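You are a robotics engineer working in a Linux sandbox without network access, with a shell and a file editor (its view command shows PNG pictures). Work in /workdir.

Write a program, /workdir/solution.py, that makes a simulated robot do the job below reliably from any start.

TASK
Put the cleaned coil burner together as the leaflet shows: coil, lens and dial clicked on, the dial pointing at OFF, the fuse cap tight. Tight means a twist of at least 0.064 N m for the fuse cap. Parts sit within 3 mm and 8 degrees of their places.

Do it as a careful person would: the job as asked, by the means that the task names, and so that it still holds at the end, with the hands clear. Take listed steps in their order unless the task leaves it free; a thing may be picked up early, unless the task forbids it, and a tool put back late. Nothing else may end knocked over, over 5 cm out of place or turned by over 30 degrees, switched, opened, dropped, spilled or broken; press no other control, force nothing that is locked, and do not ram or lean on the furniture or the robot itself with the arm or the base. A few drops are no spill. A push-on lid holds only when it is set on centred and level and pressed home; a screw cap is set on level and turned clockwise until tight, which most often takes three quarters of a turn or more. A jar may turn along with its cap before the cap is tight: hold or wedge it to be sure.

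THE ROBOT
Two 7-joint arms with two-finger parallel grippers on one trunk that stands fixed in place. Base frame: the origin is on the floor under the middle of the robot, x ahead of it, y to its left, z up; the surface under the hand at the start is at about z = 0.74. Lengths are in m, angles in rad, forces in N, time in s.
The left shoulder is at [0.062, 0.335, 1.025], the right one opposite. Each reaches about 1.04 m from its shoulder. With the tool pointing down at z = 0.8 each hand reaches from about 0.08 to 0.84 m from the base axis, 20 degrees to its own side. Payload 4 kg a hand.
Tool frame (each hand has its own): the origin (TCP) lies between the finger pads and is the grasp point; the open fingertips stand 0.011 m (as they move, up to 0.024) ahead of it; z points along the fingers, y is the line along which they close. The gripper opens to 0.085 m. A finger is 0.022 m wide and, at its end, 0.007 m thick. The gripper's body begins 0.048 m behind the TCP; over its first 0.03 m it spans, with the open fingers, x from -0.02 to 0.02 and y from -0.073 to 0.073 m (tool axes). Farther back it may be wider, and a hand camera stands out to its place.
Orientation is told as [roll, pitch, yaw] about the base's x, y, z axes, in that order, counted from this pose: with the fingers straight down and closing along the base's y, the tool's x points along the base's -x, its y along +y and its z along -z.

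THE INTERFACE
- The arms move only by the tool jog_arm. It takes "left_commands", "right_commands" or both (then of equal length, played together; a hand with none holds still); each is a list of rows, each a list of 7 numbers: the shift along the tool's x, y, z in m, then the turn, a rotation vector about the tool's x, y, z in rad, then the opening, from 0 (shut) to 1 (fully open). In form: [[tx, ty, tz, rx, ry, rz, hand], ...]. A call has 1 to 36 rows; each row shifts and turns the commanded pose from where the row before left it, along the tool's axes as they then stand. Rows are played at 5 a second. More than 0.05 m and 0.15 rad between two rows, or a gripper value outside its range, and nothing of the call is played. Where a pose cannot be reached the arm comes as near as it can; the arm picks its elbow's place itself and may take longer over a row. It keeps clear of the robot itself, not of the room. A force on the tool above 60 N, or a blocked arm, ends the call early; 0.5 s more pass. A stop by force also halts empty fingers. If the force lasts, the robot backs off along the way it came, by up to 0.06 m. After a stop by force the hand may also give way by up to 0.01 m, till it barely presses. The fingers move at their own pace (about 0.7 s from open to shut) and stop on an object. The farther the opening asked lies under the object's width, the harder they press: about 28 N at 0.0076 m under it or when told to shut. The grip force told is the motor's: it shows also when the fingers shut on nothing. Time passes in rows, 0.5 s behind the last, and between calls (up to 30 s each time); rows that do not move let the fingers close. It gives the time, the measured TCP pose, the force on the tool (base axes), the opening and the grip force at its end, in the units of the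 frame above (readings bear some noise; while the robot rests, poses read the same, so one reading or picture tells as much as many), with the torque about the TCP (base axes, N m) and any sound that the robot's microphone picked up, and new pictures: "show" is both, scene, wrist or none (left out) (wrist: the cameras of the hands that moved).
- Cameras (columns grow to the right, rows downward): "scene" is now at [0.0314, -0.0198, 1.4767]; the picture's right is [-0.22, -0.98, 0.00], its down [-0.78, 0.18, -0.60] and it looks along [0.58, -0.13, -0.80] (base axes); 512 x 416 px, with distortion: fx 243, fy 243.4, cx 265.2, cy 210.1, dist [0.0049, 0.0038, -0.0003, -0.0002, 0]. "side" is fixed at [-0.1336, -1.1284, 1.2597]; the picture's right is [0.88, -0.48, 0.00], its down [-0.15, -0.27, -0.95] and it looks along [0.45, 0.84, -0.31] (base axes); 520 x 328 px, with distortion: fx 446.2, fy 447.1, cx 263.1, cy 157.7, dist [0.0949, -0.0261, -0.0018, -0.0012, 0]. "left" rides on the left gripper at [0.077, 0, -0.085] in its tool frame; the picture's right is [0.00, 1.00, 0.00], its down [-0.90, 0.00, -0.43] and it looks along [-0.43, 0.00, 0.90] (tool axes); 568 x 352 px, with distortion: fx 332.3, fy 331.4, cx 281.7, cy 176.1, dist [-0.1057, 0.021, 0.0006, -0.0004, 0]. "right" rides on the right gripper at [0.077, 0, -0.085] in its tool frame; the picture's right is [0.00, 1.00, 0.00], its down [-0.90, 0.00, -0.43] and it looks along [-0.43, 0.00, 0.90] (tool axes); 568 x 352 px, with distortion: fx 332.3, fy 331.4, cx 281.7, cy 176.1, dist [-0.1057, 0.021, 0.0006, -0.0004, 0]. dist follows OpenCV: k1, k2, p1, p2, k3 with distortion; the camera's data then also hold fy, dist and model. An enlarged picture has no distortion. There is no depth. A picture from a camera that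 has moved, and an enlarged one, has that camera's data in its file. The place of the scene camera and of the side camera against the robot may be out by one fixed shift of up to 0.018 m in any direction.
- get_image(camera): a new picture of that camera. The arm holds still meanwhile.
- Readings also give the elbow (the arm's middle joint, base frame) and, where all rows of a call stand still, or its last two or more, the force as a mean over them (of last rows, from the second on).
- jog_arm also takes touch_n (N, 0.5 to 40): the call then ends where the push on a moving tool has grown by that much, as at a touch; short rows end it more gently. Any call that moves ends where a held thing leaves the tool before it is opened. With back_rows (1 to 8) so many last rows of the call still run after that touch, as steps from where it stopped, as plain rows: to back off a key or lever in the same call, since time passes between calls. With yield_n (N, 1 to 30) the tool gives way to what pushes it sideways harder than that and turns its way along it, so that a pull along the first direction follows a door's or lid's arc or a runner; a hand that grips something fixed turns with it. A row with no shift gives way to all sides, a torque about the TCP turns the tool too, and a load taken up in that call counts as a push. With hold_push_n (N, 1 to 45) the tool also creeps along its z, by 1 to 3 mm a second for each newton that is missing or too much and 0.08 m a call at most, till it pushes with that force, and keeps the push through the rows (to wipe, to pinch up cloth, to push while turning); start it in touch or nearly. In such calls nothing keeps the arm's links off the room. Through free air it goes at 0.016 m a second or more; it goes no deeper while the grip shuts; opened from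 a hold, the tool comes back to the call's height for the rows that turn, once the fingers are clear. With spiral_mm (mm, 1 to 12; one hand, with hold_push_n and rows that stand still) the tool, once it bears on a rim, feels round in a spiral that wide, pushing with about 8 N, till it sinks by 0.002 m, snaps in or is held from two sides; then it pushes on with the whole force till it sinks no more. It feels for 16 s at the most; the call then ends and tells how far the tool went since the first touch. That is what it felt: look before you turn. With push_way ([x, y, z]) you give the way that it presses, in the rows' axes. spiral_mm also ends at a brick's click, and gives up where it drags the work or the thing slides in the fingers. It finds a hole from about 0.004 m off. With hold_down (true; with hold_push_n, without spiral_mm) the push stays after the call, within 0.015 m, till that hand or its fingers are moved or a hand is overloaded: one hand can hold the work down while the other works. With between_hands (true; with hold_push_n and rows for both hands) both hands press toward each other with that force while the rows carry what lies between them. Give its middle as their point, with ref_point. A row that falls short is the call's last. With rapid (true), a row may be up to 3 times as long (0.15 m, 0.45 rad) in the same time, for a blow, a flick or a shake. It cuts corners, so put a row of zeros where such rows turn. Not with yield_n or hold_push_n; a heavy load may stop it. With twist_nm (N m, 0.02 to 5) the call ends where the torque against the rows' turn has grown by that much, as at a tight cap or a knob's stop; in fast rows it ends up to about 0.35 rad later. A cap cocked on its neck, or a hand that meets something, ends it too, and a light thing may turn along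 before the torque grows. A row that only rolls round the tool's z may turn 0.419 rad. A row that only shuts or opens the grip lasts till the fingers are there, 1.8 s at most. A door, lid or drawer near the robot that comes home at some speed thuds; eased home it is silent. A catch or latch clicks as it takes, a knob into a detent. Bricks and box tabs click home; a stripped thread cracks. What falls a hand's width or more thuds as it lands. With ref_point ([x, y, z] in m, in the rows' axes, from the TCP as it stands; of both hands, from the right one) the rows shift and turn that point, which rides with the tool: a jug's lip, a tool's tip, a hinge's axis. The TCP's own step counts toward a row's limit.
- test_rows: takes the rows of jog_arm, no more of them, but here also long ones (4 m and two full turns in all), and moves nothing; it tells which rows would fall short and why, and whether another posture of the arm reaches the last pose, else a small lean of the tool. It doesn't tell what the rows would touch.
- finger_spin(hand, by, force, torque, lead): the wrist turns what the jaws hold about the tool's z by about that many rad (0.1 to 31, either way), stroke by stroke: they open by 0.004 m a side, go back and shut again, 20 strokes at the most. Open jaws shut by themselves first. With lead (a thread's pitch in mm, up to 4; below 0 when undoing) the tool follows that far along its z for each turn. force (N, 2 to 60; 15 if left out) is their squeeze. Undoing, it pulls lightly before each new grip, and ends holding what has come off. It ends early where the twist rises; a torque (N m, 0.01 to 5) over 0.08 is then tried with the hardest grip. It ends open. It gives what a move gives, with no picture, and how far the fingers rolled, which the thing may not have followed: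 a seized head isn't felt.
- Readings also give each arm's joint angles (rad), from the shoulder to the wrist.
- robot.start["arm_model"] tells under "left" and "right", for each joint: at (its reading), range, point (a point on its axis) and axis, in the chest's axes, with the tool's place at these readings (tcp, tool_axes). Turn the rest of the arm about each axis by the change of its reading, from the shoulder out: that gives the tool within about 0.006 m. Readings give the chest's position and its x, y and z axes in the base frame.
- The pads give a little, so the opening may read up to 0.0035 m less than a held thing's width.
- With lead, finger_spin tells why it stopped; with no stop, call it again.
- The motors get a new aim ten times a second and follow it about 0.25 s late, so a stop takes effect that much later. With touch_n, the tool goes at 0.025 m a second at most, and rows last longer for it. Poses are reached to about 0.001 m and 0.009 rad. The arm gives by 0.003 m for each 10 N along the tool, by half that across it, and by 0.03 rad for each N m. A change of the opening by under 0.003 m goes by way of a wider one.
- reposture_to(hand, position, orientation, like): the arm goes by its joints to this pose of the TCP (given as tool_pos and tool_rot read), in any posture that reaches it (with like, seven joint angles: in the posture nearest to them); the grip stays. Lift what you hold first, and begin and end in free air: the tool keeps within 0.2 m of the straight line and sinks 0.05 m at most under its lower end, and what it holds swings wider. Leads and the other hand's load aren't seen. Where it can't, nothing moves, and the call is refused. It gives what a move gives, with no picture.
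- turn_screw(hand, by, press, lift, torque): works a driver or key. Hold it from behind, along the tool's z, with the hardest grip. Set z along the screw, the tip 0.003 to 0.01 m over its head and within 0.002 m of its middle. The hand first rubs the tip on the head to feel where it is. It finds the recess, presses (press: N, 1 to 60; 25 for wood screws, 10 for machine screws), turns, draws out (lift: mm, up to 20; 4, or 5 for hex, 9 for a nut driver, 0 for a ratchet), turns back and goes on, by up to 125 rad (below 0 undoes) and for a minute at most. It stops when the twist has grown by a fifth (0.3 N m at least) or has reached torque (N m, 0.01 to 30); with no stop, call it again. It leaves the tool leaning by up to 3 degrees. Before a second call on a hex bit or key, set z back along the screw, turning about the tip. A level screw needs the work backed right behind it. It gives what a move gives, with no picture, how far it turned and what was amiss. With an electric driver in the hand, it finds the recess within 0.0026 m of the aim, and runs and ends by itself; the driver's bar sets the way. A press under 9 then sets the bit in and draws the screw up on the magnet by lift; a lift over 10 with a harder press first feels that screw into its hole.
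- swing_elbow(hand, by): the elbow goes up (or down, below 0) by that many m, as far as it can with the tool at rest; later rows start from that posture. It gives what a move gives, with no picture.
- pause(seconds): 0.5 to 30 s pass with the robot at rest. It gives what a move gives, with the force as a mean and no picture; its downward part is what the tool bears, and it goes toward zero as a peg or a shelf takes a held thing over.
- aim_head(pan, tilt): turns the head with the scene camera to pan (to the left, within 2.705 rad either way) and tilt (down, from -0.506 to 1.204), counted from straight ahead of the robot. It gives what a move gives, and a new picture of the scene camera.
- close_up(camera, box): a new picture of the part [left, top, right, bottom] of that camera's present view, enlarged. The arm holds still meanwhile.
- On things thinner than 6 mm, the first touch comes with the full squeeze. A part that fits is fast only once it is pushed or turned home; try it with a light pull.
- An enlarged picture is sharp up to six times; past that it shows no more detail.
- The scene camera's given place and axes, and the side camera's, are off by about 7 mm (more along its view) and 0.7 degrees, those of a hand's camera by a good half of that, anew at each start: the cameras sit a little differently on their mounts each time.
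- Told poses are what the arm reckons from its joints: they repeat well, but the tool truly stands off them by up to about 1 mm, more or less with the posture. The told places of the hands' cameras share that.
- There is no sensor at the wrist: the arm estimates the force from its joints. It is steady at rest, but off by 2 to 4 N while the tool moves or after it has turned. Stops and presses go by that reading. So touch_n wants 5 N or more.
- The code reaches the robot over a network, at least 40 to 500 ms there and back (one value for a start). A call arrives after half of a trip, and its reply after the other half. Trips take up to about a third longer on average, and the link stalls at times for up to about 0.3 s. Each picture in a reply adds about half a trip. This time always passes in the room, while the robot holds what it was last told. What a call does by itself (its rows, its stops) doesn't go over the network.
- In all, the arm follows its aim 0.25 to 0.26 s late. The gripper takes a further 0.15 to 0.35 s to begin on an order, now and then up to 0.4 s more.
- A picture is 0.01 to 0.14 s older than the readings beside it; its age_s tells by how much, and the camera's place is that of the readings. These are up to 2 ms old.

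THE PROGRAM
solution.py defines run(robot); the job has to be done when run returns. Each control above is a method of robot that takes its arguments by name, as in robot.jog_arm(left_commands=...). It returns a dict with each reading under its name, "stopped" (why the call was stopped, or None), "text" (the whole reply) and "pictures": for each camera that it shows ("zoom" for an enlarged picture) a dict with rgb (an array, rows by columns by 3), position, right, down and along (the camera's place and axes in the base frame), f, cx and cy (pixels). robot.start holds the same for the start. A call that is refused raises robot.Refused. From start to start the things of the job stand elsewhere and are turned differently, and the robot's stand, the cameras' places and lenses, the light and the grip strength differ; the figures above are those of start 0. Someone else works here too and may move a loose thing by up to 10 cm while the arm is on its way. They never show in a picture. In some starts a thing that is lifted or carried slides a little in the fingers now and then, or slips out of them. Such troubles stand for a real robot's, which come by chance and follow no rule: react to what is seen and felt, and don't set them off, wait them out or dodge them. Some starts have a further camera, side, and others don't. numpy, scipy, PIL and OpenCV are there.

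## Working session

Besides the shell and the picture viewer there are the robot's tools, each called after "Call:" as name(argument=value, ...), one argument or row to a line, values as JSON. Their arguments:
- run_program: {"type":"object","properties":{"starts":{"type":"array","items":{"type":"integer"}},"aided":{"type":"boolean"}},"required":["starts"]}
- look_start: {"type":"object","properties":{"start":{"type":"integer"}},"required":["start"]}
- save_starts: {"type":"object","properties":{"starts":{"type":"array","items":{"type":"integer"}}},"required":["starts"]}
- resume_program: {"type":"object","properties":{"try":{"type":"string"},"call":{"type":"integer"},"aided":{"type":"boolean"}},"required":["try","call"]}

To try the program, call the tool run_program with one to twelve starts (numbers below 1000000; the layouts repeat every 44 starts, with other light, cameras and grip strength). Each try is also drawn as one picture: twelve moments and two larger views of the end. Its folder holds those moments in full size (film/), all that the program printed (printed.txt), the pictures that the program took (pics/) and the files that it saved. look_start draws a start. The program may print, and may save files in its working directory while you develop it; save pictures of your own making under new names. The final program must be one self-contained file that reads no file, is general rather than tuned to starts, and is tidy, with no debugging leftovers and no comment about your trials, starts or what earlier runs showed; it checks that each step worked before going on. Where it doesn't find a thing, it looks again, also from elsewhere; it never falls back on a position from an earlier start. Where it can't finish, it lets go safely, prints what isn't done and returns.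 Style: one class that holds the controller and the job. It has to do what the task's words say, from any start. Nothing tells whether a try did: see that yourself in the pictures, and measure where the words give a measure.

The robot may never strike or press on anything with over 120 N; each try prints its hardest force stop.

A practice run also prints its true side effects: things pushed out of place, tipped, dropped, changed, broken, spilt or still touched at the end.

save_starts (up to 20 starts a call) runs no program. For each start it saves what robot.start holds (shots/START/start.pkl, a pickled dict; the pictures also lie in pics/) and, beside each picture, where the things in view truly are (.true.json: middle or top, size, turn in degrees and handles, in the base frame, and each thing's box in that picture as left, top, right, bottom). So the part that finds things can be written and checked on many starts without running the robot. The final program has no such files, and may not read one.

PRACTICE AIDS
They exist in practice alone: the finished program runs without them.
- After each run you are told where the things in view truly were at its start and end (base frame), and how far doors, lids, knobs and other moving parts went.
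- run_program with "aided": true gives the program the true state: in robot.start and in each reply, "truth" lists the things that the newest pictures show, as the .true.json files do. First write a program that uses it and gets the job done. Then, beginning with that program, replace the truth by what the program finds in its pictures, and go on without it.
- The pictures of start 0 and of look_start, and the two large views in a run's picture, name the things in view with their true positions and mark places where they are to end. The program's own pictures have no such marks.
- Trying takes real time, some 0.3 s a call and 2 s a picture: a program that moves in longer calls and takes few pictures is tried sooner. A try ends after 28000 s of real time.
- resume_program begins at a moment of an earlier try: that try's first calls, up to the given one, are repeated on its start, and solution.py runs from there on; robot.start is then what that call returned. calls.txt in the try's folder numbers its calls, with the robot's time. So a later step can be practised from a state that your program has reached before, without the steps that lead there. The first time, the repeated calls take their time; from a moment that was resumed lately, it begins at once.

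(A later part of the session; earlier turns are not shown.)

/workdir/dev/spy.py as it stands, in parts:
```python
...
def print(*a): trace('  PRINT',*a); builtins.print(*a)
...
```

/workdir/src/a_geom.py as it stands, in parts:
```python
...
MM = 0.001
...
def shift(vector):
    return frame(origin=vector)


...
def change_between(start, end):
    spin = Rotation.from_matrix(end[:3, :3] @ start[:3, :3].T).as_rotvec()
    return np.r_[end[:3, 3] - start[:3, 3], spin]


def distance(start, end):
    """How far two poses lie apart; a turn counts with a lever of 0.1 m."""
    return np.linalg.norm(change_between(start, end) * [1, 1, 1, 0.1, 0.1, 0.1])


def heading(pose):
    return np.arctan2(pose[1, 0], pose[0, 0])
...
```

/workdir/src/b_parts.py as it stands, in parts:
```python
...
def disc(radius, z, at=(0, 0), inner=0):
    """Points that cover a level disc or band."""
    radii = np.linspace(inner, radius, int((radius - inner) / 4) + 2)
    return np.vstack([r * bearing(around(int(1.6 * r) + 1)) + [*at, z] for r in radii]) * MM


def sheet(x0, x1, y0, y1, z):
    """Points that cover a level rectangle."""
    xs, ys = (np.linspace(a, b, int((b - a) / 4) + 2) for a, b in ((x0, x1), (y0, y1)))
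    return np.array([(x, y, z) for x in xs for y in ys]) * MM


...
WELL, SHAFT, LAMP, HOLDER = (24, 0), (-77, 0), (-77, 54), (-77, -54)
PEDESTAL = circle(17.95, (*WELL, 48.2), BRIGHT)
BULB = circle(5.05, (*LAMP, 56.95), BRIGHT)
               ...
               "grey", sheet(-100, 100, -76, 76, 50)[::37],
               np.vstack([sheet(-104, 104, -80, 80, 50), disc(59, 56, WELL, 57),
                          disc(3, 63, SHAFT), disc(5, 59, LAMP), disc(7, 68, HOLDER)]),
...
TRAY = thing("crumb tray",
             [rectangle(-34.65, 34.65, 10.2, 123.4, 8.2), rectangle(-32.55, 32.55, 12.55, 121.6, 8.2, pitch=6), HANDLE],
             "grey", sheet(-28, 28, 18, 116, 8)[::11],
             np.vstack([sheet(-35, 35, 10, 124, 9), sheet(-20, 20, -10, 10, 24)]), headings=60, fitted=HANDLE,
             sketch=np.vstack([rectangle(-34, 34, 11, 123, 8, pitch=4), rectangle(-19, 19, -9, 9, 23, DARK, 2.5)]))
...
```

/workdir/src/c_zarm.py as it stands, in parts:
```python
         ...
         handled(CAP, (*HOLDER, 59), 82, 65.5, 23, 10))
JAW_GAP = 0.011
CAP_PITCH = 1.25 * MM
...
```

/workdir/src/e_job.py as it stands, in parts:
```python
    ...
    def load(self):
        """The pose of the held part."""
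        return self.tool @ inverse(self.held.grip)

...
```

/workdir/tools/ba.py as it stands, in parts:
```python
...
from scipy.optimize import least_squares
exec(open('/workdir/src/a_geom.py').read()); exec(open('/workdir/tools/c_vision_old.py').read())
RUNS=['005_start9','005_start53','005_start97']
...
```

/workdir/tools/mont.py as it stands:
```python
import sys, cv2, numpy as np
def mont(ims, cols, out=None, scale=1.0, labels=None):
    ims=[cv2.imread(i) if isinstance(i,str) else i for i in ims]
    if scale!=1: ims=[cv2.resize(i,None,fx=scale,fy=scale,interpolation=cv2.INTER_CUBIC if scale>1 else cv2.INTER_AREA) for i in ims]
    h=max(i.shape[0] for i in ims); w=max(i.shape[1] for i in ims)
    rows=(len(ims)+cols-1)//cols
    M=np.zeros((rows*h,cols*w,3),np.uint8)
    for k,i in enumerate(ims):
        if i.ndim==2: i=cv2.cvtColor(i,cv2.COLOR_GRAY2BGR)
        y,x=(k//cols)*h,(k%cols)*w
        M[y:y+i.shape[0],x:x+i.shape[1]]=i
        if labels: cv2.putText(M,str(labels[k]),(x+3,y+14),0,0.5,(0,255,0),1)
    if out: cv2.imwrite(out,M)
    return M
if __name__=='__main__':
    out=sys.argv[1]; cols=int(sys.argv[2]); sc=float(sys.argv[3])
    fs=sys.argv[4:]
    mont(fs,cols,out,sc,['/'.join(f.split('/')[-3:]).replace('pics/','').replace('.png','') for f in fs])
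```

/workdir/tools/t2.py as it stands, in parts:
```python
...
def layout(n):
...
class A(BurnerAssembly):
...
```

```bash
cd /workdir; cat src/d_robot.py
```

```text
# ------------------------------------------------------------ the controller

TABLE_HEIGHT = 0.74


class BurnerAssembly:
    """Moves the arms, looks, and fits the burner's parts one after the other.

    A step that goes wrong raises RuntimeError; the part is then let go, found again and tried anew.
    """

    def __init__(self, robot):
        self.robot = robot
        self.reading = robot.start
        self.cameras = dict(robot.start["pictures"])
        self.jaw = {hand: robot.start[hand + "_opening"] for hand in HANDS}
        self.mount = {}
        self.reading_gaps = {hand: [] for hand in HANDS}
        self.scene_error = np.zeros(3)
        self.hand = None
        self.places = {}
        self.fitted = []
        self.held = None
        self.snapped = False
        self.chance = np.random.default_rng(0)

    # -- readings and motion of the hand at work

    def tool_of(self, hand):
        rotation = Rotation.from_euler("xyz", self.reading[hand + "_tool_rot"]).as_matrix()
        return frame(rotation, self.reading[hand + "_tool_pos"]) @ DOWNWARD

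    @property
    def tool(self):
        return self.tool_of(self.hand)

    @property
    def opening(self):
        return self.reading[self.hand + "_opening"]

    @property
    def burner(self):
        return self.places[BURNER.name]

    @property
    def ground(self):
        return self.burner[2, 3] if BURNER.name in self.places else TABLE_HEIGHT

    def act(self, control, **arguments):
        self.reading = getattr(self.robot, control)(**arguments)
        self.snapped |= "snap" in str(self.reading.get("heard", ""))
        return self.reading

    def commands(self, hand, rows):
        grip = float(np.clip(self.jaw[hand] / FULL_OPENING, 0, 1))
        return {hand + "_commands": [[*map(float, row), grip] for row in rows]}

    def play(self, rows, **options):
        """Plays rows of shifts and turns with the present grip; False if an expected touch ended them."""
        for first in range(0, len(rows), 36):
            reply = self.act("jog_arm", **self.commands(self.hand, rows[first:first + 36]), **options)
            if "out of reach" in reply["text"]:
                raise RuntimeError("a pose was out of the arm's reach")
            if reply["stopped"] and (not options or "left the tool" in reply["stopped"]):
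                raise RuntimeError(reply["stopped"])
            if reply["stopped"]:
                return False
        return True

    def rows_to(self, hand, goals, step, twist):
        roll = HANDEDNESS[hand] * self.reading[hand + "_joint angles"][6]
        return rows_through(hand, [self.tool_of(hand), *goals], roll, step, twist)

    def can_pass(self, hand, goals):
        rows = self.rows_to(hand, goals, 0.3, 0.6)
        try:
            return "fall short" not in self.robot.test_rows(**self.commands(hand, rows))["text"]
        except self.robot.Refused:
            return False

    def move(self, *goals, step=0.03, settle=2):
        self.play(self.rows_to(self.hand, goals, step, 0.14) + [STILL] * settle)

    def align(self, goal, tolerance=0.7 * MM):
        """Corrects the command until the measured fingertips are where the goal has them."""
        tips = shift(Z * 0.025)
        for _ in range(3):
            error = change_between(self.tool @ tips, goal @ tips)
            if np.linalg.norm(error * [1, 1, 0.3, 0.04, 0.04, 0.03]) < tolerance:
                break
            self.move(goal, step=0.01)

    def advance(self, travel, force=11, step=2.5 * MM):
        """Shifts the tool until a touch that is felt twice; returns how much of the travel is left."""
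        way, end = unit(travel), self.tool[:3, 3] + travel
        for _ in range(2):
            left = dot(end - self.tool[:3, 3], way)
            count = int(left / step) + 1
            row = np.r_[way @ self.tool[:3, :3] * left / count, 0, 0, 0]
            if left < 0.3 * MM or self.snapped or self.play([row] * count + [STILL], touch_n=force):
                break
        return dot(end - self.tool[:3, 3], way)

    def set_jaw(self, opening):
        self.jaw[self.hand] = opening
        self.play([STILL])

    def raised(self, pose, height=0.15):
        return shift(Z * max(0, self.ground + height - pose[2, 3])) @ pose

    def park(self, hand):
        """Puts a hand that is well up in the air at its side of the table, with the elbow up."""
        pose = parking_pose(hand)
        self.act("reposture_to", hand=hand, position=pose[:3, 3].tolist(), orientation=[0, 0, hand_yaw(pose)],
                 like=[-0.15, 0.1, 0, 1.7, 0, 1.3, 2.1])

    def use(self, hand):
        """Makes a hand (or None) the one at work; the other waits out of the way."""
        if self.hand not in (hand, None):
            self.move(self.raised(self.tool, 0.2), parking_pose(self.hand), step=0.04, settle=0)
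            self.park(self.hand)
        self.hand = hand
        if hand and hand not in self.mount:
            self.calibrate()

    # -- pictures

    def photograph(self, points, margin, camera=None):
        """An enlarged picture that holds the points, with a margin (m) round them."""
        camera = camera or self.hand
        lens = self.cameras[camera]
        pose = self.tool @ self.mount[camera] if camera in HANDS else self.camera_pose(camera, lens)
        local = carry(inverse(pose), np.atleast_2d(points))
        depth = np.maximum(local[:, 2:], 0.02)
        slopes = np.clip(np.vstack([(local[:, :2] - margin) / depth, (local[:, :2] + margin) / depth]), -1.2, 1.2)
        squared = dot(slopes, slopes)[:, None]
        bend = 1 + lens["dist"][0] * squared + lens["dist"][1] * squared ** 2
        size = np.array(lens["rgb"].shape[1::-1])
        pixels = np.clip([lens["cx"], lens["cy"]] + lens["f"] * slopes * bend, 0, size)
        half = size / 2 * np.clip((np.ptp(pixels, axis=0) / size).max(), 1 / 6, 1)
        middle = np.clip((pixels.min(axis=0) + pixels.max(axis=0)) / 2, half, size - half)
        reply = self.robot.close_up(camera=camera, box=[*map(float, middle - half), *map(float, middle + half)])
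        picture = reply["pictures"]["zoom"]
        view = make_view(picture, self.camera_pose(camera, picture))
        if camera in HANDS:
            view.tool = view.pose @ inverse(self.mount[camera])
            view.blockers.append((view.tool, finger_boxes(self.opening + 3 * MM)))
        return view

    def picture_of(self, part, pose, margin=0.008):
        view = self.photograph(carry(pose, part.body), margin)
        if part is not BURNER and part is not BOWL:
            view.blockers.append((self.burner, np.array([[(-104, -80, 0), (104, 80, 49)]]) * MM))
        return view

    def camera_pose(self, camera, picture):
        """The told pose of a picture's camera, corrected by what is known of its errors."""
        axes = np.column_stack([picture["right"], picture["down"], picture["along"]])
        told = frame(Rotation.from_matrix(axes).as_matrix(), picture["position"])
        if camera not in HANDS:
            return shift(-self.scene_error) @ told
        tool = told @ inverse(CAMERA_MOUNT)
        gaps = self.reading_gaps[camera]
        gaps.append(self.tool[:3, 3] - tool[:3, 3])
        return shift(np.median(gaps[-15:], axis=0)) @ tool @ self.mount[camera]

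    def sight_fingers(self):
        """Where the fingers seem to be against the camera's nominal mount, and how well they match."""
        models, views = [], []
        for opening in (0.03, FULL_OPENING):
            self.set_jaw(opening)
            for model in np.split(finger_model(self.opening), 2 if opening == FULL_OPENING else 1):
                view = self.photograph(carry(self.tool, model[:, :3]), 0.01)
                view.pose, view.blockers = CAMERA_MOUNT, []
                models.append(model)
                views.append(view)
        guesses = [shift(CAMERA_MOUNT[:3, 2] * depth) for depth in np.linspace(-0.018, 0.018, 13)]
        starts = search(SimpleNamespace(sketch=models[0], tint=None), views[0], guesses, 0.012, 0.4 * MM)[:4]
        slack = np.array([0.01, 0.01, 0.01, 0.007, 0.007, 0.007])
        return max((fit(models, start, views, slack, 2 * MM) for _, start in starts), key=lambda found: found[1])

    def calibrate(self):
        """Finds where the hand's camera truly sits, if need be against several backgrounds."""
        self.mount[self.hand] = CAMERA_MOUNT
        sightings = [self.sight_fingers()]
        while sightings[-1][1] < 0.93 and len(sightings) < 3:
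            self.move(shift([0, 0.12 * HANDEDNESS[self.hand], -0.07]) @ self.tool)
            sightings.append(self.sight_fingers())
        self.mount[self.hand] = inverse(max(sightings, key=lambda found: found[1])[0]) @ CAMERA_MOUNT

    # -- finding things

    def candidates(self, part, view, spot, radius):
        """Scored poses that the part may have near a spot, on the work surface or, less likely, on the burner."""
        cell = np.clip(part.size / 14, MM, 2.5 * MM)
        found = []
        for lift, odds in ((0, 1), (0.05, 0.8)) if part is not BURNER else ((0, 1),):
            guesses = [shift([*spot[:2], self.ground + lift]) @ pose for pose in resting_poses(part, False)]
            found += [(score * odds * (1 if upright(pose) else 0.8), pose)
                      for score, pose in search(part, view, guesses, radius, cell)
                      if part is BURNER or self.over_burner(carry(pose, part.middle)) == bool(lift)]
        return [(score * measure(part, pose, view, 2 * cell)[1] ** 0.5, pose) for score, pose in distinct(part, found, 5)]

    def over_burner(self, point):
        return bool(np.all(np.abs(carry(inverse(self.burner), point)[:2]) < BURNER.body[:, :2].max(axis=0)))

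    def survey(self, parts):
        """Looks over the table with the head; returns the likeliest poses of each of the parts."""
        self.use(None)
        spots = [np.array([x, y, self.ground]) for x in (0.32, 0.58) for y in (-0.29, 0, 0.29)]
        tiles = [(spot, self.photograph(spot, 0.3 if parts[0] is BURNER else 0.2, "scene")) for spot in spots]
        return [distinct(part, [found for spot, view in tiles for found in self.candidates(part, view, spot, 0.16)], 3)
                for part in parts]

    def look_at(self, point, away, side=0):
        """Brings the camera over a point; side turns the hand from its easiest heading."""
        ahead = inverse(shift(carry(CAMERA_MOUNT, [0, -0.1 * away, away])))
        easiest = arm_bearing(self.hand, hand_pose(point, 0)) - HANDEDNESS[self.hand] * (1.7 + side)
        poses = [hand_pose(point, easiest + swing, pitch) @ ahead
                 for pitch in (0, -0.25, -0.5) for swing in (0, 0.4, -0.4, 0.8, -0.8, 1.1, -1.1)]
        pose = min(poses, key=lambda pose: max(0.2, strain(self.hand, pose)))
        self.move(self.raised(self.tool), pose, step=0.04, settle=3)

    def inspect(self, part, spot, side=0):
        """Looks for the part round a spot with the hand's camera; returns its pose or None."""
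        self.look_at(spot, 0.3, side)
        wide = self.photograph(spot, 0.13 + part.size)
        for _, guess in distinct(part, self.candidates(part, wide, spot, 0.15), 3):
            pose, sureness = recognise(part, guess, self.picture_of(part, guess, 0.012))
            highest = 0.09 if part is not BURNER and self.over_burner(carry(pose, part.middle)) else 0.025
            if sureness > (0.68 if part.rolls else 0.5) and -0.018 < lowest(part, pose) - self.ground < highest:
                return pose
        return None

    def likely_spots(self, part):
        """Where to look, and from which side: the last known place, what the head sees, then everywhere."""
        if part.name in self.places:
            last = carry(self.places[part.name], part.middle)
            yield from ((last, 0), (last, 1.6))
        for _, pose in self.survey([part])[0]:
            yield carry(pose, part.middle), 0
        for y in (-0.3, -0.1, 0.1, 0.3):
            for x in (0.32, 0.56):
                yield np.array([x, y, self.ground]), 0.8

    def locate(self, part):
        for spot, side in self.likely_spots(part):
            nearer = "left" if spot[1] > 0 else "right"
            self.use(self.hand if self.hand and strain(self.hand, self.raised(hand_pose(spot, np.pi))) == 0
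                     and spot[1] * HANDEDNESS[self.hand] < 0.12 else nearer)
            self.jaw[self.hand] = FULL_OPENING
            pose = self.inspect(part, spot, side)
            if pose is not None:
                self.places[part.name] = pose
                return pose
        raise LookupError(f"the {part.name} is nowhere to be seen")

    def get_bearings(self):
        """Finds the burner, learns the head camera's error from it, and notes where the parts seem to lie."""
        for hand in HANDS:
            self.park(hand)
        self.cameras["scene"] = self.act("aim_head", pan=0.0, tilt=1.05)["pictures"]["scene"]
        self.locate(BURNER)
        self.use(None)
        self.scene_error = self.burner_from_head(0.05)[:3, 3] - self.burner[:3, 3]
        self.places.update({part.name: found[0][1] for part, found in zip(PARTS, self.survey(PARTS)) if found})

    def burner_from_head(self, radius):
        view = self.photograph(carry(self.burner, BURNER.body), radius, "scene")
        guess = search(BURNER, view, [self.burner], radius, 1.5 * MM)[0][1]
        return fit(BURNER.model, guess, [view], LEVEL * [1, 1, 0.01, 1, 1, 1], 2 * MM)[0]
```

```bash
cd /workdir; cat src/e_job.py; cat tools/t2.py
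```

```text
    # -- choosing a grip

    def obstacles(self, part):
        """Points on all known things but the part."""
        clouds = [carry(self.burner, BURNER.body)]
        for other in PARTS:
            if other.name in self.fitted and other is not part:
                clouds.append(carry(self.burner @ other.seat, other.body))
            elif other.name in self.places and other is not part:
                clouds.append(carry(self.places[other.name], other.body))
        return np.vstack(clouds)

    def board_edge(self, part, pose):
        """Points where the board's edge may be, if the part lies on the table beside the board."""
        body = carry(inverse(self.burner) @ pose, part.body)
        if body[:, 2].min() > -6 * MM or 0.1 < tilt(pose) < 1.4:
            return np.empty((0, 3))
        middle = body.mean(axis=0)
        axis = np.argmax(np.abs(middle[:2]))
        inward = -np.sign(middle[axis]) * np.eye(3)[axis]
        nearest = middle * [1, 1, 0] + inward * (np.ptp(body[:, axis]) / 2 + 3 * MM)
        return carry(self.burner, nearest + np.linspace(-0.04, 0.04, 21)[:, None] * np.cross(Z, inward))

    def free_spot(self, part, pose):
        """A clear place on the board beside the burner, preferably near the part."""
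        obstacles = self.obstacles(part)[:, :2]
        spots = carry(self.burner, [(x, y, 0) for x in (0.02, -0.04, -0.1, -0.15) for y in (-0.2, -0.165, 0.165, 0.2)])
        return min(spots, key=lambda spot: np.linalg.norm(spot - pose[:3, 3])
                   + excess(np.linalg.norm(obstacles - spot[:2], axis=1).min() - part.size, 0.05, 0.005))

    def options(self, part, pose):
        """Ways to move the part: (cost, grip, poses to take it as, poses to bring it to, whether to its seat)."""
        seats = [self.burner @ shift(Z * (part.enough + 3 * MM - part.seat[2, 3])) @ part.seat @ twin
                 for twin in part.twins]
        spot = self.free_spot(part, pose)

        def laid_down(turned):
            return spins(shift(Z * (self.ground - lowest(part, turned))) @ turned, part.middle, spot)

        if upright(pose):
            takes = [pose @ twin for twin in part.twins]
            yield from ((cost, grip, takes, seats, True) for cost, grip in top_grips(part, part.yaws))
            if part is not FUSE and not self.on_seat(part, pose):
                parked = [laid_down(self.burner)[0] @ twin for twin in part.twins]
                yield from ((cost + 1.5, grip, takes, parked, False)
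                            for cost, grip in top_grips(part, {*part.yaws, -part.yaws[0]}))
            return
        lying = tilt(pose) < 135 * DEG
        for take in (pose, pose @ end_over_end(part.height)) if part is FUSE else (pose,):
            foot = np.arctan2(-take[1, 2], -take[0, 2])
            for yaw in (foot,) if lying else around(12):
                grip = inverse(take) @ side_grip(part, take, yaw, -0.15 if part is FUSE else -0.48)
                tipped = laid_down(turn(bearing(yaw + np.pi / 2) * (tilt(take) if lying else np.pi / 2)) @ take)
                yield 0, grip, [take], seats if part is FUSE else tipped, part is FUSE
            for yaw in (foot, foot + np.pi) if lying else (0, np.pi / 2, np.pi, -np.pi / 2):
                foot_first = laid_down(turn(Z * (np.pi - foot)) @ take)[:1 if lying else None]
                yield 1.5, inverse(take) @ side_grip(part, take, yaw, 0), [take], foot_first, False

    def lifted(self, part, tool, grip):
        """The tool raised until the part in it clears the burner."""
        rise = self.ground + max(0.08, part.entry + 0.012) - lowest(part, tool @ inverse(grip))
        return shift(Z * max(rise, 0.005)) @ tool

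    def plan(self, part, pose, variety):
        """Chooses hand, grip and destination; variety adds chance, so that a retry differs."""
        obstacles = self.obstacles(part)
        nearby = np.vstack([obstacles, self.board_edge(part, pose)])
        plans = []
        for cost, grip, takes, goals, to_seat in self.options(part, pose):
            picks = [(crowding(take @ grip, part.width + JAW_GAP, nearby, lowest(part, pose))
                      + 0.5 * abs((take @ grip)[2, 1]) + variety * self.chance.random(), take) for take in takes]
            puts = [(crowding(goal @ grip, part.width + 0.008, obstacles, self.ground), goal) for goal in goals]
            for hand in HANDS:
                def cheapest(choices, before):
                    roll = posture(hand, before)[2]
                    return min(((price + strain(hand, at @ grip) + strain(hand, self.lifted(part, at @ grip, grip))
                                 + 0.02 * abs(posture(hand, at @ grip)[2] - roll), at) for price, at in choices),
                               key=lambda choice: choice[0])
                pick_cost, take = cheapest(picks, self.tool_of(hand))
                put_cost, goal = cheapest(puts, take @ grip)
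                plans.append(SimpleNamespace(cost=cost + pick_cost + put_cost + 0.3 * (hand != self.hand), part=part,
                                             hand=hand, grip=grip, origin=take, goal=goal, to_seat=to_seat))
        for plan in sorted(plans, key=lambda plan: plan.cost)[:12]:
            pick, put = plan.origin @ plan.grip, plan.goal @ plan.grip
            over_pick, over_put = (self.lifted(part, tool, plan.grip) for tool in (pick, put))
            if plan.cost < 8 and self.can_pass(plan.hand, [over_pick, pick, over_pick, over_put, put]):
                return plan
        raise RuntimeError("no grip on it is within reach")

    # -- taking and leaving

    @property
    def load(self):
        """The pose of the held part."""
        return self.tool @ inverse(self.held.grip)

    def pick(self, plan):
        """Looks once more from just above the part, goes down round it and grips it."""
        part, tool = plan.part, plan.origin @ plan.grip
        back = unit(Z - tool[2, 1] * tool[:3, 1])
        depth = carry(plan.origin, part.body)[:, 2].max() - fingertips(tool, part.width)[:, 2].min()
        standoff = shift(back * (min(depth, 0.03) + 0.01))
        self.use(plan.hand)
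        self.jaw[self.hand] = part.width + JAW_GAP
        self.move(self.raised(standoff @ tool, 0.13), self.raised(standoff @ tool, 0.075), settle=0)
        self.advance((standoff @ tool)[:3, 3] - self.tool[:3, 3], step=5 * MM)
        self.move(standoff @ tool)
        seen, sureness = measure(part, plan.origin, self.picture_of(part, plan.origin), 2.5 * MM)
        if sureness < 0.5 or apart(part, seen, plan.origin) > 6 * MM:
            raise RuntimeError("it no longer lies where it was seen")
        self.places[part.name] = seen
        if part is not FUSE and dot(seen[:3, 2], plan.origin[:3, 2]) < 0:
            return False
        plan.origin = shift(carry(seen, part.middle) - carry(plan.origin, part.middle)) @ plan.origin
        tool = plan.origin @ plan.grip
        self.align(standoff @ tool, MM)
        beyond = 2 * MM * (not upright(plan.origin))
        left = self.advance(-back * (dot(self.tool[:3, 3] - tool[:3, 3], back) + beyond), step=4 * MM) - beyond
        if left > 3 * MM:
            raise RuntimeError("the fingers met something on their way down")
        if self.reading["stopped"]:
            self.move(shift(back * 0.6 * MM) @ self.tool, settle=1)
        self.set_jaw(0)
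        if abs(self.opening - part.width) > 2 * MM:
            raise RuntimeError("the fingers did not close on its grip")
        plan.grip = inverse(plan.origin) @ self.tool @ shift(Y * (inverse(self.tool) @ tool)[1, 3])
        self.held = plan
        return True

    def carry_to(self, goal, height):
        """Carries the held part clear over everything, to a height above the goal pose."""
        part, grip = self.held.part, self.held.grip
        over = self.lifted(part, goal @ grip, grip)
        self.move(self.lifted(part, self.tool, grip), over, step=0.02, settle=1)
        self.sight_grip()
        tool = shift(Z * height) @ goal @ self.held.grip
        self.align(shift(Z * max(0, over[2, 3] - tool[2, 3])) @ tool, 2 * MM)
        if self.advance(Z * min(0, tool[2, 3] - self.tool[2, 3]), step=5 * MM) > 4 * MM:
            raise RuntimeError("something is in its way")

    def sight_grip(self):
        """Measures how the held part sits between the fingers now."""
        part = self.held.part
        view = self.picture_of(part, self.load)
        pinch = view.tool @ shift(Z * (tip_reach(part.width) - 6 * MM))
        expected = inverse(pinch) @ view.tool @ inverse(self.held.grip)
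        slips = [shift([x, 0, z]) @ turn(Y * angle) for x in (0, -4 * MM, 4 * MM) for z in (0, 5 * MM)
                 for angle in (0, -0.12, 0.12)]
        fits = [fit(part.whole, pinch @ slip @ expected, [view], IN_HAND, 2 * MM, pinch[:3, :3]) for slip in slips]
        best = max(share for _, share in fits)
        if best < 0.4 or self.opening < part.width - 3 * MM:
            raise RuntimeError("it does not sit right in the fingers")
        self.held.grip = inverse(next(pose for pose, share in fits if share > 0.92 * best)) @ view.tool

    def sight_burner(self):
        view = self.picture_of(BURNER, self.burner, 0.003)
        for part in PARTS:
            if part.name in self.fitted and part.seat[2, 3] > 0.04:
                cover(view, carry(self.burner @ part.seat, part.body))
        if self.held:
            cover(view, carry(self.load, self.held.part.body))
        pose, share = fit(BURNER.model, self.burner, [view], LEVEL / 4, 2.5 * MM)
        if share < 0.45:
            raise RuntimeError("the burner is not where it was")
        self.places[BURNER.name] = pose

    def release(self):
        if self.held:
            self.places[self.held.part.name] = self.load
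        self.held, self.snapped = None, False
        if self.jaw[self.hand] < self.opening + MM:
            self.set_jaw(self.opening + 0.008 * (self.jaw[self.hand] == 0))
        self.move(self.raised(shift(Z * 0.01) @ self.tool), step=0.02, settle=0)

    def set_down(self, goal):
        self.carry_to(goal, 0.008)
        self.advance(-Z * 0.025)
        self.release()

    def let_go(self):
        """After trouble: puts a part that is still held back where it was taken, and lifts the hand."""
        try:
            if self.held and self.opening > 2 * MM and not self.on_seat(self.held.part, self.load):
                part, grip = self.held.part, self.held.grip
                self.draw_out()
                self.move(self.lifted(part, self.tool, grip), self.lifted(part, self.held.origin @ grip, grip))
                self.advance(Z * (lowest(part, self.held.origin) - lowest(part, self.load) - MM), step=4 * MM)
        except (RuntimeError, self.robot.Refused):
            pass
        self.release()

    # -- fitting

    def on_seat(self, part, pose):
        """Whether the part is well onto its way in, so that it only needs pushing or turning home."""
        off = inverse(self.burner @ part.seat) @ pose
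        if len(part.twins) == 1 and abs(heading(off)) > 6 * DEG:
            return False
        if part is TRAY:
            return tilt(off) < 3 * DEG and np.all(np.abs(off[:3, 3]) < [4 * MM, 0.05, 4 * MM])
        return (tilt(off) < (8 if part.rolls else 2.5) * DEG and np.linalg.norm(off[:2, 3]) < 3 * MM
                and off[2, 3] + part.seat[2, 3] < (part.entry - 2 * MM if part.clicks else part.enough))

    def lower_on(self):
        """Centres the held part over its seat, lowers it and presses it home."""
        part = self.held.part
        twin = turn(Z * heading(inverse(self.burner) @ self.held.goal))
        over = shift(Z * (part.entry + 5 * MM - part.seat[2, 3])) @ part.seat @ twin

        def height():
            return (inverse(self.burner) @ self.load)[2, 3]

        def home():
            return self.snapped if part.clicks else height() < part.enough

        started = self.on_seat(part, self.load)
        if not started:
            self.carry_to(self.burner @ over, 0)
        for attempt in range(3):
            if attempt or not started:
                self.move(self.burner @ over @ self.held.grip, step=0.02, settle=3)
                self.sight_burner()
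                self.sight_grip()
                self.align(self.burner @ over @ self.held.grip)
            for force in (11, 22) if part.clicks else (11,):
                self.advance(Z * (part.seat[2, 3] - force * 0.4 * MM - height()), force, 2 * MM)
            if attempt and not home() and height() > part.enough:
                self.play([STILL] * 6, hold_push_n=12, spiral_mm=4, push_way=(-self.tool[2, :3]).tolist())
            if home() or height() < part.enough:
                return
        raise RuntimeError("it would not go down onto its seat")

    def draw_out(self):
        """Pulls the held tray back until it is clear of its slot."""
        if self.held.part is TRAY:
            end = carry(self.load, Y * 0.123)
            if self.over_burner(end + self.burner[:3, 1] * 5 * MM) and end[2] < self.ground + 0.03:
                self.advance(-self.load[:3, 1] * (carry(inverse(self.burner), end)[1] + 0.092), step=5 * MM)

    def slide_in(self):
        """Feeds the held tray into its slot, watching that the burner is not pushed along instead."""
        started = self.on_seat(TRAY, self.load)
        mouth = TRAY.seat @ shift([0, -0.122, TRAY.entry - TRAY.seat[2, 3]])
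        if not started:
            self.draw_out()
            self.carry_to(self.burner @ mouth, 0)
        for rise in () if started else (0, 2.5 * MM, -2.5 * MM):
            self.move(self.burner @ mouth @ shift(Z * rise) @ self.held.grip, step=0.01, settle=3)
            self.sight_grip()
            self.align(self.burner @ mouth @ shift(Z * rise) @ self.held.grip, 0.5 * MM)
            started = self.push_tray(0.019) < 3 * MM
            if started:
                break
        if not started:
            raise RuntimeError("it would not go into its slot")
        for short in (0.06, 0.012, -MM):
            off = inverse(self.burner @ TRAY.seat) @ self.load
            if off[1, 3] < -short:
                self.align(self.burner @ TRAY.seat @ shift(Y * off[1, 3]) @ self.held.grip, MM)
                if self.push_tray(-short - off[1, 3]) > 0.02:
                    raise RuntimeError("it sticks in its slot")

    def push_tray(self, travel):
        """Pushes the tray inward; returns how far the burner went along."""
        before = self.burner_from_head(0.02)
        self.advance(self.burner[:3, 1] * travel, step=5 * MM)
        slid = self.burner_from_head(travel + 0.01) @ inverse(before)
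        self.places[BURNER.name] = slid @ self.burner
        return np.linalg.norm(carry(slid, before[:3, 3]) - before[:3, 3])

    def screw_down(self):
        """Turns the cap that stands on the holder until it takes the full torque."""
        for turns in range(5):
            grip = shift(Z * max(0, 4.5 * MM - turns * CAP_PITCH) + Z * 2 * MM) @ top_grip(CAP, 0)
            point = (self.burner @ CAP.seat @ grip)[:3, 3]
            if not turns:
                self.jaw[self.hand] = CAP.width + JAW_GAP
                tool = hand_pose(point, arm_bearing(self.hand, hand_pose(point, 0)) + np.pi + 1.2)
                self.move(self.raised(self.tool), self.raised(tool), shift(Z * 0.025) @ tool)
                self.sight_burner()
                self.align(shift(Z * 0.025) @ tool, MM)
                if self.advance(Z * (point[2] - self.tool[2, 3]), step=4 * MM) > 4 * MM:
                    raise RuntimeError("the fingers met something on their way down")
            self.align(hand_pose((self.burner @ CAP.seat @ grip)[:3, 3], hand_yaw(self.tool)))
            reply = self.act("finger_spin", hand=self.hand, by=7.0, force=15, torque=CAP_TORQUE, lead=CAP_PITCH / MM)
            self.jaw[self.hand] = self.opening
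            if reply["stopped"]:
                break
        self.release()
        if "torque asked for" not in (reply["stopped"] or ""):
            raise RuntimeError("it did not come tight")

    def sits_right(self, part):
        """Whether a picture shows the part on its seat."""
        seat = self.burner @ part.seat
        view = self.picture_of(part, seat)
        pose, share = fit(part.fitted, seat, [view], SEATED, 2.5 * MM)
        return share > 0.4 and self.on_seat(part, pose) and apart(part, pose, seat) < 2.8 * MM

    def out_of_place(self, parts):
        """Those of the parts that are not seen on their seats, from either of two sides."""
        self.jaw[self.hand] = FULL_OPENING
        for side in (0, 2.2):
            if parts:
                self.look_at(carry(self.burner, [-0.01, -0.01, 0.05]), 0.25, side)
                self.sight_burner()
                parts = [part for part in parts if not self.sits_right(part)]
        return parts

    def try_to_fit(self, part, variety):
        """One go at a part. False if it was only turned or moved, to be gripped better the next time."""
        pose = self.locate(part)
        if not self.on_seat(part, pose) or part.clicks or part is TRAY:
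            if not any(self.pick(self.plan(part, self.places[part.name], variety)) for _ in range(2)):
                raise RuntimeError("its ends cannot be told apart")
            if not self.held.to_seat:
                self.draw_out()
                self.set_down(self.held.goal)
                return False
            if part is TRAY:
                self.slide_in()
            else:
                self.lower_on()
            self.release()
        if part is CAP:
            self.screw_down()
        if self.out_of_place([part]):
            raise RuntimeError("it is not seen on its seat")
        return True

    def install(self, part):
        troubles = 0
        for _ in range(10):
            try:
                if troubles:
                    self.locate(BURNER)
                if self.try_to_fit(part, 0.15 * troubles):
                    self.fitted.append(part.name)
                    return
            except (RuntimeError, self.robot.Refused) as trouble:
                print(f"The {part.name}: {trouble}.")
                troubles += 1
                self.let_go()
        raise LookupError(f"no way was found to fit the {part.name}")

    def assemble(self):
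        try:
            self.get_bearings()
            for part in PARTS:
                self.install(part)
            for part in self.out_of_place([RING, COIL, TRAY, DIAL, LENS]):
                self.fitted.remove(part.name)
                self.install(part)
        except (LookupError, RuntimeError, self.robot.Refused) as trouble:
            print(f"Stopped: {trouble}.")
        try:
            self.use(None)
        except (RuntimeError, self.robot.Refused) as trouble:
            print(f"The hand stays above the table: {trouble}.")
        missing = [part.name for part in PARTS if part.name not in self.fitted]
        print("Not fitted: " + ", ".join(missing) + "." if missing else "The burner is assembled.")


def run(robot):
    BurnerAssembly(robot).assemble()
# offline planner check on all saved layouts
exec(open('/workdir/tools/ov.py').read())
import json,time
def layout(n):
    T={}
    for f in glob.glob(f'/workdir/shots/{n}/pics/*.true.json'):
        for t in json.load(open(f))['things']: T[t['name']]=t
    P={}
    for p in PARTS+(BURNER,):
        t=T.get({'burner':'coil burner'}.get(p.name,p.name))
        if not t: continue
        R=turn(Z*(t['yaw']+90)*DEG*(p.headings>1 or p is DIAL))
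        R=turn(-Y*t['tilt']*DEG)@R
        P[p.name]=shift(t['centre'])@R@shift(-p.middle)
    P.setdefault('fuse',P['burner']@shift([-.171,-.135,0]))
    return P
class A(BurnerAssembly):
    def __init__(s): s.fitted=[]; s.chance=np.random.default_rng(0); s.hand='left'
    def tool_of(s,h): return parking_pose(h)
    def can_pass(s,h,g): return True
def show(r): return f"{r.part.name.split()[-1]}:{r.hand[0]}{r.cost:.1f}{'' if r.to_seat else '!'}"+''.join(f"({hand_yaw(T):.1f}"+(f",{np.pi-tilt(T):.1f})" if tilt(T)<3.1 else ')') for T in (r.origin@r.grip,r.goal@r.grip))
if __name__=='__main__':
  for n in range(20):
    a=A(); a.places=layout(n); out=[]; t=time.time()
    for p in PARTS:
        if p is COIL: a.hand='right'
        if p.name in a.places:
            try:
                r=a.plan(p,a.places[p.name],0); a.hand=r.hand
                if r.cost>.25: out.append(show(r))
            except RuntimeError: out.append(p.name+' NONE')
        a.fitted.append(p.name)
    print(n,*out,f'{time.time()-t:.0f}s')
```

```bash
cd /workdir; cat dev/spy.py tools/ov.py tools/b.sh
```

```text
# ---- development logging
import pickle, builtins, traceback, sys, time, os
np.set_printoptions(precision=2,suppress=True,linewidth=200)
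def trace(*a):
    with open('trace.txt','a') as f: builtins.print(*a,file=f)
def ps(T): return 'None' if T is None else f"[{T[0,3]*1000:.1f} {T[1,3]*1000:.1f} {T[2,3]*1000:.1f} h{heading(T)/DEG:.1f} t{tilt(T)/DEG:.1f}]"
TRUTH={}; STATE=SimpleNamespace(n=0,k=0)
def terr(part,T):
    t=TRUTH.get({'burner':'coil burner'}.get(part.name,part.name))
    if t is None or T is None: return '-'
    m=part.middle+(np.array([-2.3,-2.2,.5])*MM if part is COIL else 0)
    e=(carry(T,m)-t['centre'])*1000
    return f"err({e[0]:.1f} {e[1]:.1f} {e[2]:.1f} t{t['tilt']}"+(f" h{wrap(heading(T)-(t['yaw']+90)*DEG)/DEG:.0f}" if part.headings>1 or part is DIAL else '')+')'
class Spy:
    def __init__(s,r): s.r=r; s.start=r.start; s.Refused=r.Refused; s.see(r.start); os.makedirs('views',exist_ok=True)
    def see(s,r):
        for t in r.get('truth') or []:
            o=TRUTH.get(t['name']); TRUTH[t['name']]=t
            if o and (np.abs(np.subtract(o['centre'],t['centre'])).max()>.0011 or abs(o.get('tilt',0)-t.get('tilt',0))>1 or abs(o.get('yaw',0)-t.get('yaw',0))>1): trace('      TRUTH',t['name'],t['centre'],t.get('yaw'),t.get('tilt'),t.get('foot_top_z'))
    def __getattr__(s,name):
        def f(**kw):
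            who='<'.join(x.name for x in traceback.extract_stack()[::-1][1:10] if x.name not in('act','play','move','run','job','f','<module>','<lambda>','<listcomp>','<genexpr>','main','assemble','w','_run_code','_run_module_as_main'))[:30]
            try: r=getattr(s.r,name)(**kw)
            except s.r.Refused as e: trace('REFUSED',name,str(kw)[:200],e); raise
            STATE.n+=1; s.see(r)
            h=kw.get('hand') or next((h for h in HANDS if h+'_commands' in kw),None) or getattr(s.__dict__.get('last'),'h',None)
            if h and h+'_tool_pos' in r:
                s.last=SimpleNamespace(h=h)
                extra=[l for l in r['text'].split('\n') if not l.startswith(('left_','right_','chest','head','clock','left joints','right joints'))]
                o={k:v for k,v in kw.items() if 'commands' not in k and k not in('hand','position','orientation','like')}
                trace(STATE.n,who,f"t{r['clock']}",h[0],np.round(np.array(r[h+'_tool_pos'])*1000,1).tolist(),r[h+'_tool_rot'],'F',r[h+'_wrist_force'],'o',r[h+'_opening'],r[h+'_grasp_force'],'q',np.round(r[h+'_joint angles'],1)[2:].tolist(),o or '',str(extra or r['stopped'] or '').replace("the force on the tool changed by as much as was asked; the commanded pose now lies on the row's line, as far along as the tool got",'TOUCH'))
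            else: trace(STATE.n,who,name,kw.get('camera',''),r['text'][:300].replace('\n',' | ') if name=='test_rows' else '')
            return r
        return f
_mv=make_view
def make_view(picture,pose):
    v=_mv(picture,pose); v.n=STATE.n; cv2.imwrite(f'views/{v.n}.png',np.asarray(picture['rgb'])[:,:,::-1]); return v
def vd(v): return {k:(cv2.imencode('.png',x)[1] if k=='mask' else x) for k,x in vars(v).items() if k not in('rgb','tones')}
def dump(kind,**kw):
    with open('log.pkl','ab') as f: pickle.dump(dict(kind=kind,n=STATE.n,truth=dict(TRUTH),**kw),f)
_rec=recognise
def recognise(part,guess,view):
    t=time.time(); r=_rec(part,guess,view); trace('  REC',view.n,part.name,ps(r[0]),f'{r[1]:.2f}',terr(part,r[0]),f'{time.time()-t:.1f}s'); dump('rec',part=part.name,guess=guess,view=vd(view),out=r); return r
_cand=BurnerAssembly.candidates
def w(self,part,view,spot,radius):
    dump('cand',part=part.name,view=vd(view),spot=spot,radius=radius,places=dict(self.places)); return _cand(self,part,view,spot,radius)
BurnerAssembly.candidates=w
_dis=distinct
def distinct(part,found,count):
    r=_dis(part,found,count)
    if count==3: trace('  CAND',part.name,*[f"{s:.2f} {terr(part,p)}" for s,p in r])
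    return r
_fit=fit; LAST=[]
def fit(model,pose,views,slack,reach=3*MM,axes=np.eye(3)):
    r=_fit(model,pose,views,slack,reach,axes); LAST.append((pose,views[0],r)); del LAST[:-40]; return r
def hook(name,after):
    g=getattr(BurnerAssembly,name)
    def w(self,*a,**k):
        LAST.clear(); r=None; t=time.time()
        try: r=g(self,*a,**k); return r
        finally:
            try: after(self,r,time.time()-t,*a)
            except Exception as e: trace('hook',name,repr(e))
    setattr(BurnerAssembly,name,w)
def h_grip(s,r,dt):
    p=s.held.part; e,v,o=LAST[0]; T=v.tool@inverse(s.held.grip); d=change_between(inverse(v.tool)@e,inverse(s.held.grip))*1000
    trace('  GRIP',v.n,p.name,f'{o[1]:.2f}/{max(x[2][1] for x in LAST):.2f}',np.round(d,1).tolist(),terr(p,T)); dump('grip',part=p.name,guess=e,view=vd(v),out=(T,o[1]))
def h_burner(s,r,dt):
    e,v,o=LAST[-1]; trace('  BURN',v.n,f'{o[1]:.2f}',terr(BURNER,o[0])); dump('burner',part='burner',guess=e,view=vd(v),out=o)
def h_sits(s,r,dt,p):
    e,v,o=LAST[-1]; trace('  SITS',v.n,p.name,bool(r),f'{o[1]:.2f}',ps(inverse(s.burner@p.seat)@o[0]),'seat',terr(p,s.burner@p.seat)); dump('sits',part=p.name,guess=s.burner@p.seat,view=vd(v),out=o)
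def h_plan(s,r,dt,p,pose,var):
    trace('  PLAN',p.name,*([r.hand,f'cost {r.cost:.2f} seat {r.to_seat}']+[f'yaw {hand_yaw(T):.2f} tilt {np.pi-tilt(T):.2f}' for T in (r.origin@r.grip,r.goal@r.grip)] if r else ['none']),f'{dt:.1f}s')
hook('sight_grip',h_grip); hook('sight_burner',h_burner); hook('sits_right',h_sits); hook('plan',h_plan)
hook('push_tray',lambda s,r,dt,t: trace('  PUSH',f'{t*1000:.0f} slid {(r or 0)*1000:.1f}',ps(inverse(s.burner)@s.load),terr(TRAY,s.load)))
hook('lower_on',lambda s,r,dt: trace('  LOWERED',s.held.part.name,ps(inverse(s.burner)@s.load),'snap',s.snapped))
_mea=measure
def measure(part,pose,view,reach):
    r=_mea(part,pose,view,reach)
    if sys._getframe(1).f_code.co_name in('pick','hover'): trace('  HOVER',view.n,part.name,f'{r[1]:.2f}',f't{tilt(r[0])/DEG:.0f}',terr(part,r[0])); dump('hover',part=part.name,guess=pose,view=vd(view),out=r)
    return r
def print(*a): trace('  PRINT',*a); builtins.print(*a)
def final():
    b=TRUTH.get('coil burner')
    if b:
        B=shift([*b['centre'][:2],b['foot_top_z'][0]])@turn(Z*(b['yaw']+90)*DEG)
        trace('  FINAL',*[p.name.split()[-1]+terr(p,B@p.seat)[3:] for p in PARTS])
def run(robot):
    try: BurnerAssembly(Spy(robot)).assemble()
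    except Exception: trace('  CRASH',traceback.format_exc()); raise
    final()
_sf=BurnerAssembly.sight_fingers
def w(self):
    r=_sf(self); trace('  CAL',self.hand,f'{r[1]:.2f}',change_between(np.eye(4),r[0])*1000); return r
BurnerAssembly.sight_fingers=w
import sys,pickle,glob,os
sys.path.insert(0,'/workdir/tools')
from mont import mont
exec(''.join(open(f).read() for f in sorted(glob.glob('/workdir/src/[a-z]_*.py'))))
np.set_printoptions(precision=2,suppress=True,linewidth=200)
def ps(T): return f"[{T[0,3]*1000:.1f} {T[1,3]*1000:.1f} {T[2,3]*1000:.1f} h{heading(T)/DEG:.1f} t{tilt(T)/DEG:.1f}]"
def loadall(f):
    out=[]
    with open(f,'rb') as fh:
        while True:
            try: out.append(pickle.load(fh))
            except EOFError: return out
def fits(run): return loadall(f'/workdir/runs/{run}/fits.pkl')
def view(run,d):
    rgb=cv2.imread(f'/workdir/runs/{run}/views/{d["n"]}.png')[:,:,::-1]
    v=make_view(dict(rgb=rgb,f=d['f'],cx=d['centre'][0],cy=d['centre'][1]),d['pose']); vars(v).update(d); return v
def draw(v,model,pose,im=None,col=(0,255,0)):
    im=np.ascontiguousarray(v.rgb[:,:,::-1].astype(np.uint8)) if im is None else im
    e=outline(model,pose,v.pose[:3,3]); p=project(v,e.point[in_sight(v,e.point)])[0]
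    for x,y in p: im[int(round(y)),int(round(x))]=col
    return im
def log(run): return loadall(f'/workdir/runs/{run}/log.pkl')
_view=view
def view(run,d):
    v=_view(run,d)
    if v.mask.ndim==1 or v.mask.shape[1]==1: v.mask=cv2.imdecode(v.mask,0)
    return v
BY={p.name:p for p in PARTS+(BURNER,)}
def tr(e,name): return e['truth'].get({'burner':'coil burner'}.get(name,name))
def crop(v,pt,r,size=200):
    p,d=project(v,np.array(pt,float)); R=v.f*r/d; M=np.array([[size/2/R,0,size/2-p[0]*size/2/R],[0,size/2/R,size/2-p[1]*size/2/R]])
    return cv2.warpAffine(np.ascontiguousarray(v.rgb[:,:,::-1].astype(np.uint8)),M,(size,size),flags=cv2.INTER_CUBIC)
#!/bin/sh
cd /workdir; cat src/[a-z]_*.py dev/spy.py "$@" > solution.py; python3 -m pyflakes solution.py 2>/dev/null | grep -v redefinition; python3 -c "import ast;ast.parse(open('/workdir/solution.py').read())"; date
```

View /workdir/start0/pics/000_scene.png

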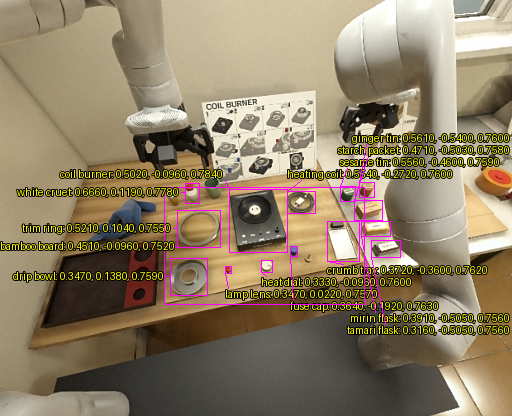

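```bash
cd /workdir; grep -h -i "snap" runs/*/trace.txt | head -3 | cut -c1-400; grep -rh "heard" runs/*/printed.txt | head -3 | cut -c1-300; python3 -c "
import pickle
s=pickle.load(open('shots/0/start.pkl','rb')); print(list(s.keys()))"; ls v | tail -30
```

```text
97 place<_run_code t143.2 r [424.7, 3.7, 824.0] [0.004, 0.005, 0.005] F [4.0, 2.6, 0.0] Mz 0.1 o 0.032 38.7 q [-0.4, 1.6, 0.9, 2.1] {'touch_n': 7} stopped in row 10 (right hand): the force on the tool changed by as much as was asked; the commanded pose now lies on the row's line, as far along as the tool got ['heard: snap', "stopped in row 10 (right hand): the force on the tool changed by as much 
123 place<_run_code t183.2 r [425.8, 57.5, 831.9] [0.004, 0.005, -0.299] F [-0.8, 3.0, 4.2] Mz 0.11 o 0.0164 38.6 q [-0.3, 1.5, 0.9, 1.8] {'touch_n': 7}  ['heard: snap']
80 place t158.9 r [525.8, -95.2, 827.7] [0.004, 0.002, -1.574] F [2.4, -0.3, 1.3] Mz 0.13 o 0.0201 27.8 q [0.0, 1.5, 0.9, 1.1] {'touch_n': 11} ['heard: snap', "stopped in row 10 (right hand): TOUCH"]
['stopped', 'text', 'clock', 'left_tool_pos', 'left_tool_rot', 'left_wrist_force', 'left_ft_torque', 'left_opening', 'left_grasp_force', 'left_joint angles', 'left_elbow', 'right_tool_pos', 'right_tool_rot', 'right_wrist_force', 'right_ft_torque', 'right_opening', 'right_grasp_force', 'right_joint angles', 'right_elbow', 'chest position', 'chest axes', 'head pan, tilt', 'pictures', 'arm_model']
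a.png
```

```bash
cd /workdir; python3 - <<'E'
import re
def sub(f,a,b):
    s=open(f).read(); assert a in s,(f,a); open(f,'w').write(s.replace(a,b,1))
sub('src/a_geom.py','''def distance(start, end):
    """How far two poses lie apart; a turn counts with a lever of 0.1 m."""
    return np.linalg.norm(change_between(start, end) * [1, 1, 1, 0.1, 0.1, 0.1])


''','')
sub('src/b_parts.py','''np.vstack([sheet(-104, 104, -80, 80, 50), disc(59, 56, WELL, 57),''','''np.vstack([DECK[np.linalg.norm(DECK[:, :2] / MM - WELL, axis=1) > 57], disc(59, 56, WELL, 57),''')
sub('src/b_parts.py','''PEDESTAL =''','''DECK = sheet(-104, 104, -80, 80, 50)
PEDESTAL =''')
sub('src/d_robot.py','''"snap" in str(self.reading.get("heard", ""))''','''"snap" in self.reading["text"].partition("heard:")[2].partition("\\n")[0]''')
sub('src/c_zarm.py','''JAW_GAP =''','''TRAY_MOUTH = TRAY.seat @ shift([0, -0.122, TRAY.entry - TRAY.seat[2, 3]])
JAW_GAP =''')
sub('src/e_job.py','''                 for twin in part.twins]
        spot''','''                 for twin in part.twins] if part is not TRAY else [self.burner @ TRAY_MOUTH]
        spot''')
sub('src/e_job.py','''        mouth = TRAY.seat @ shift([0, -0.122, TRAY.entry - TRAY.seat[2, 3]])
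''','')
s=open('src/e_job.py').read().replace('self.burner @ mouth','self.burner @ TRAY_MOUTH'); open('src/e_job.py','w').write(s)
sub('tools/t2.py',"    a=A(); a.places=layout(n)","    if n==6: continue\n    a=A(); a.places=layout(n)")
E
tools/b.sh; OMP_NUM_THREADS=1 timeout 500 python3 tools/t2.py
```

```text
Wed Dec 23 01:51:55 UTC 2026
0 tray:r1.6!(3.0)(1.6) 14s
1 dial:r0.4(-2.3,0.2)(2.4,0.2) 12s
2 tray:r0.5(-2.5,0.4)(-1.6,0.4) 9s
3 tray:l0.5(0.6)(-1.6) 11s
4 bowl:l0.3(2.4,0.2)(2.0,0.2) tray:r0.3(-2.9,0.2)(-1.6,0.2) 16s
5 12s
7 tray:r0.4(-0.4)(-1.6) 13s
8 bowl:l0.3(2.0,0.2)(1.6,0.2) tray:r0.4(2.1,0.2)(-1.6,0.2) lens:r0.3(-0.0)(-0.4) 12s
9 11s
10 dial:r0.6(0.4,0.4)(-0.8,0.2) lens:r0.3(-0.0)(-0.4) 13s
11 dial:r0.6(-1.6)(2.7) lens:r0.3(-0.0)(-0.4) cap:r0.3(3.1)(3.1) 12s
12 14s
13 tray:l0.8(0.3,0.2)(-1.6,0.2) 13s
14 cap:r1.6!(-0.0)(3.1) 10s
15 tray:l0.7(0.3,0.2)(-1.6,0.2) dial:l0.9(1.5)(0.4) 12s
16 dial:r0.4(0.0,0.2)(-0.8,0.2) cap:r1.8!(-0.0)(3.1) 14s
17 13s
18 dial:r0.5(-0.6,0.3)(-2.4,0.2) 12s
19 tray:r0.5(0.8,0.4)(-1.6,0.4) 13s
```

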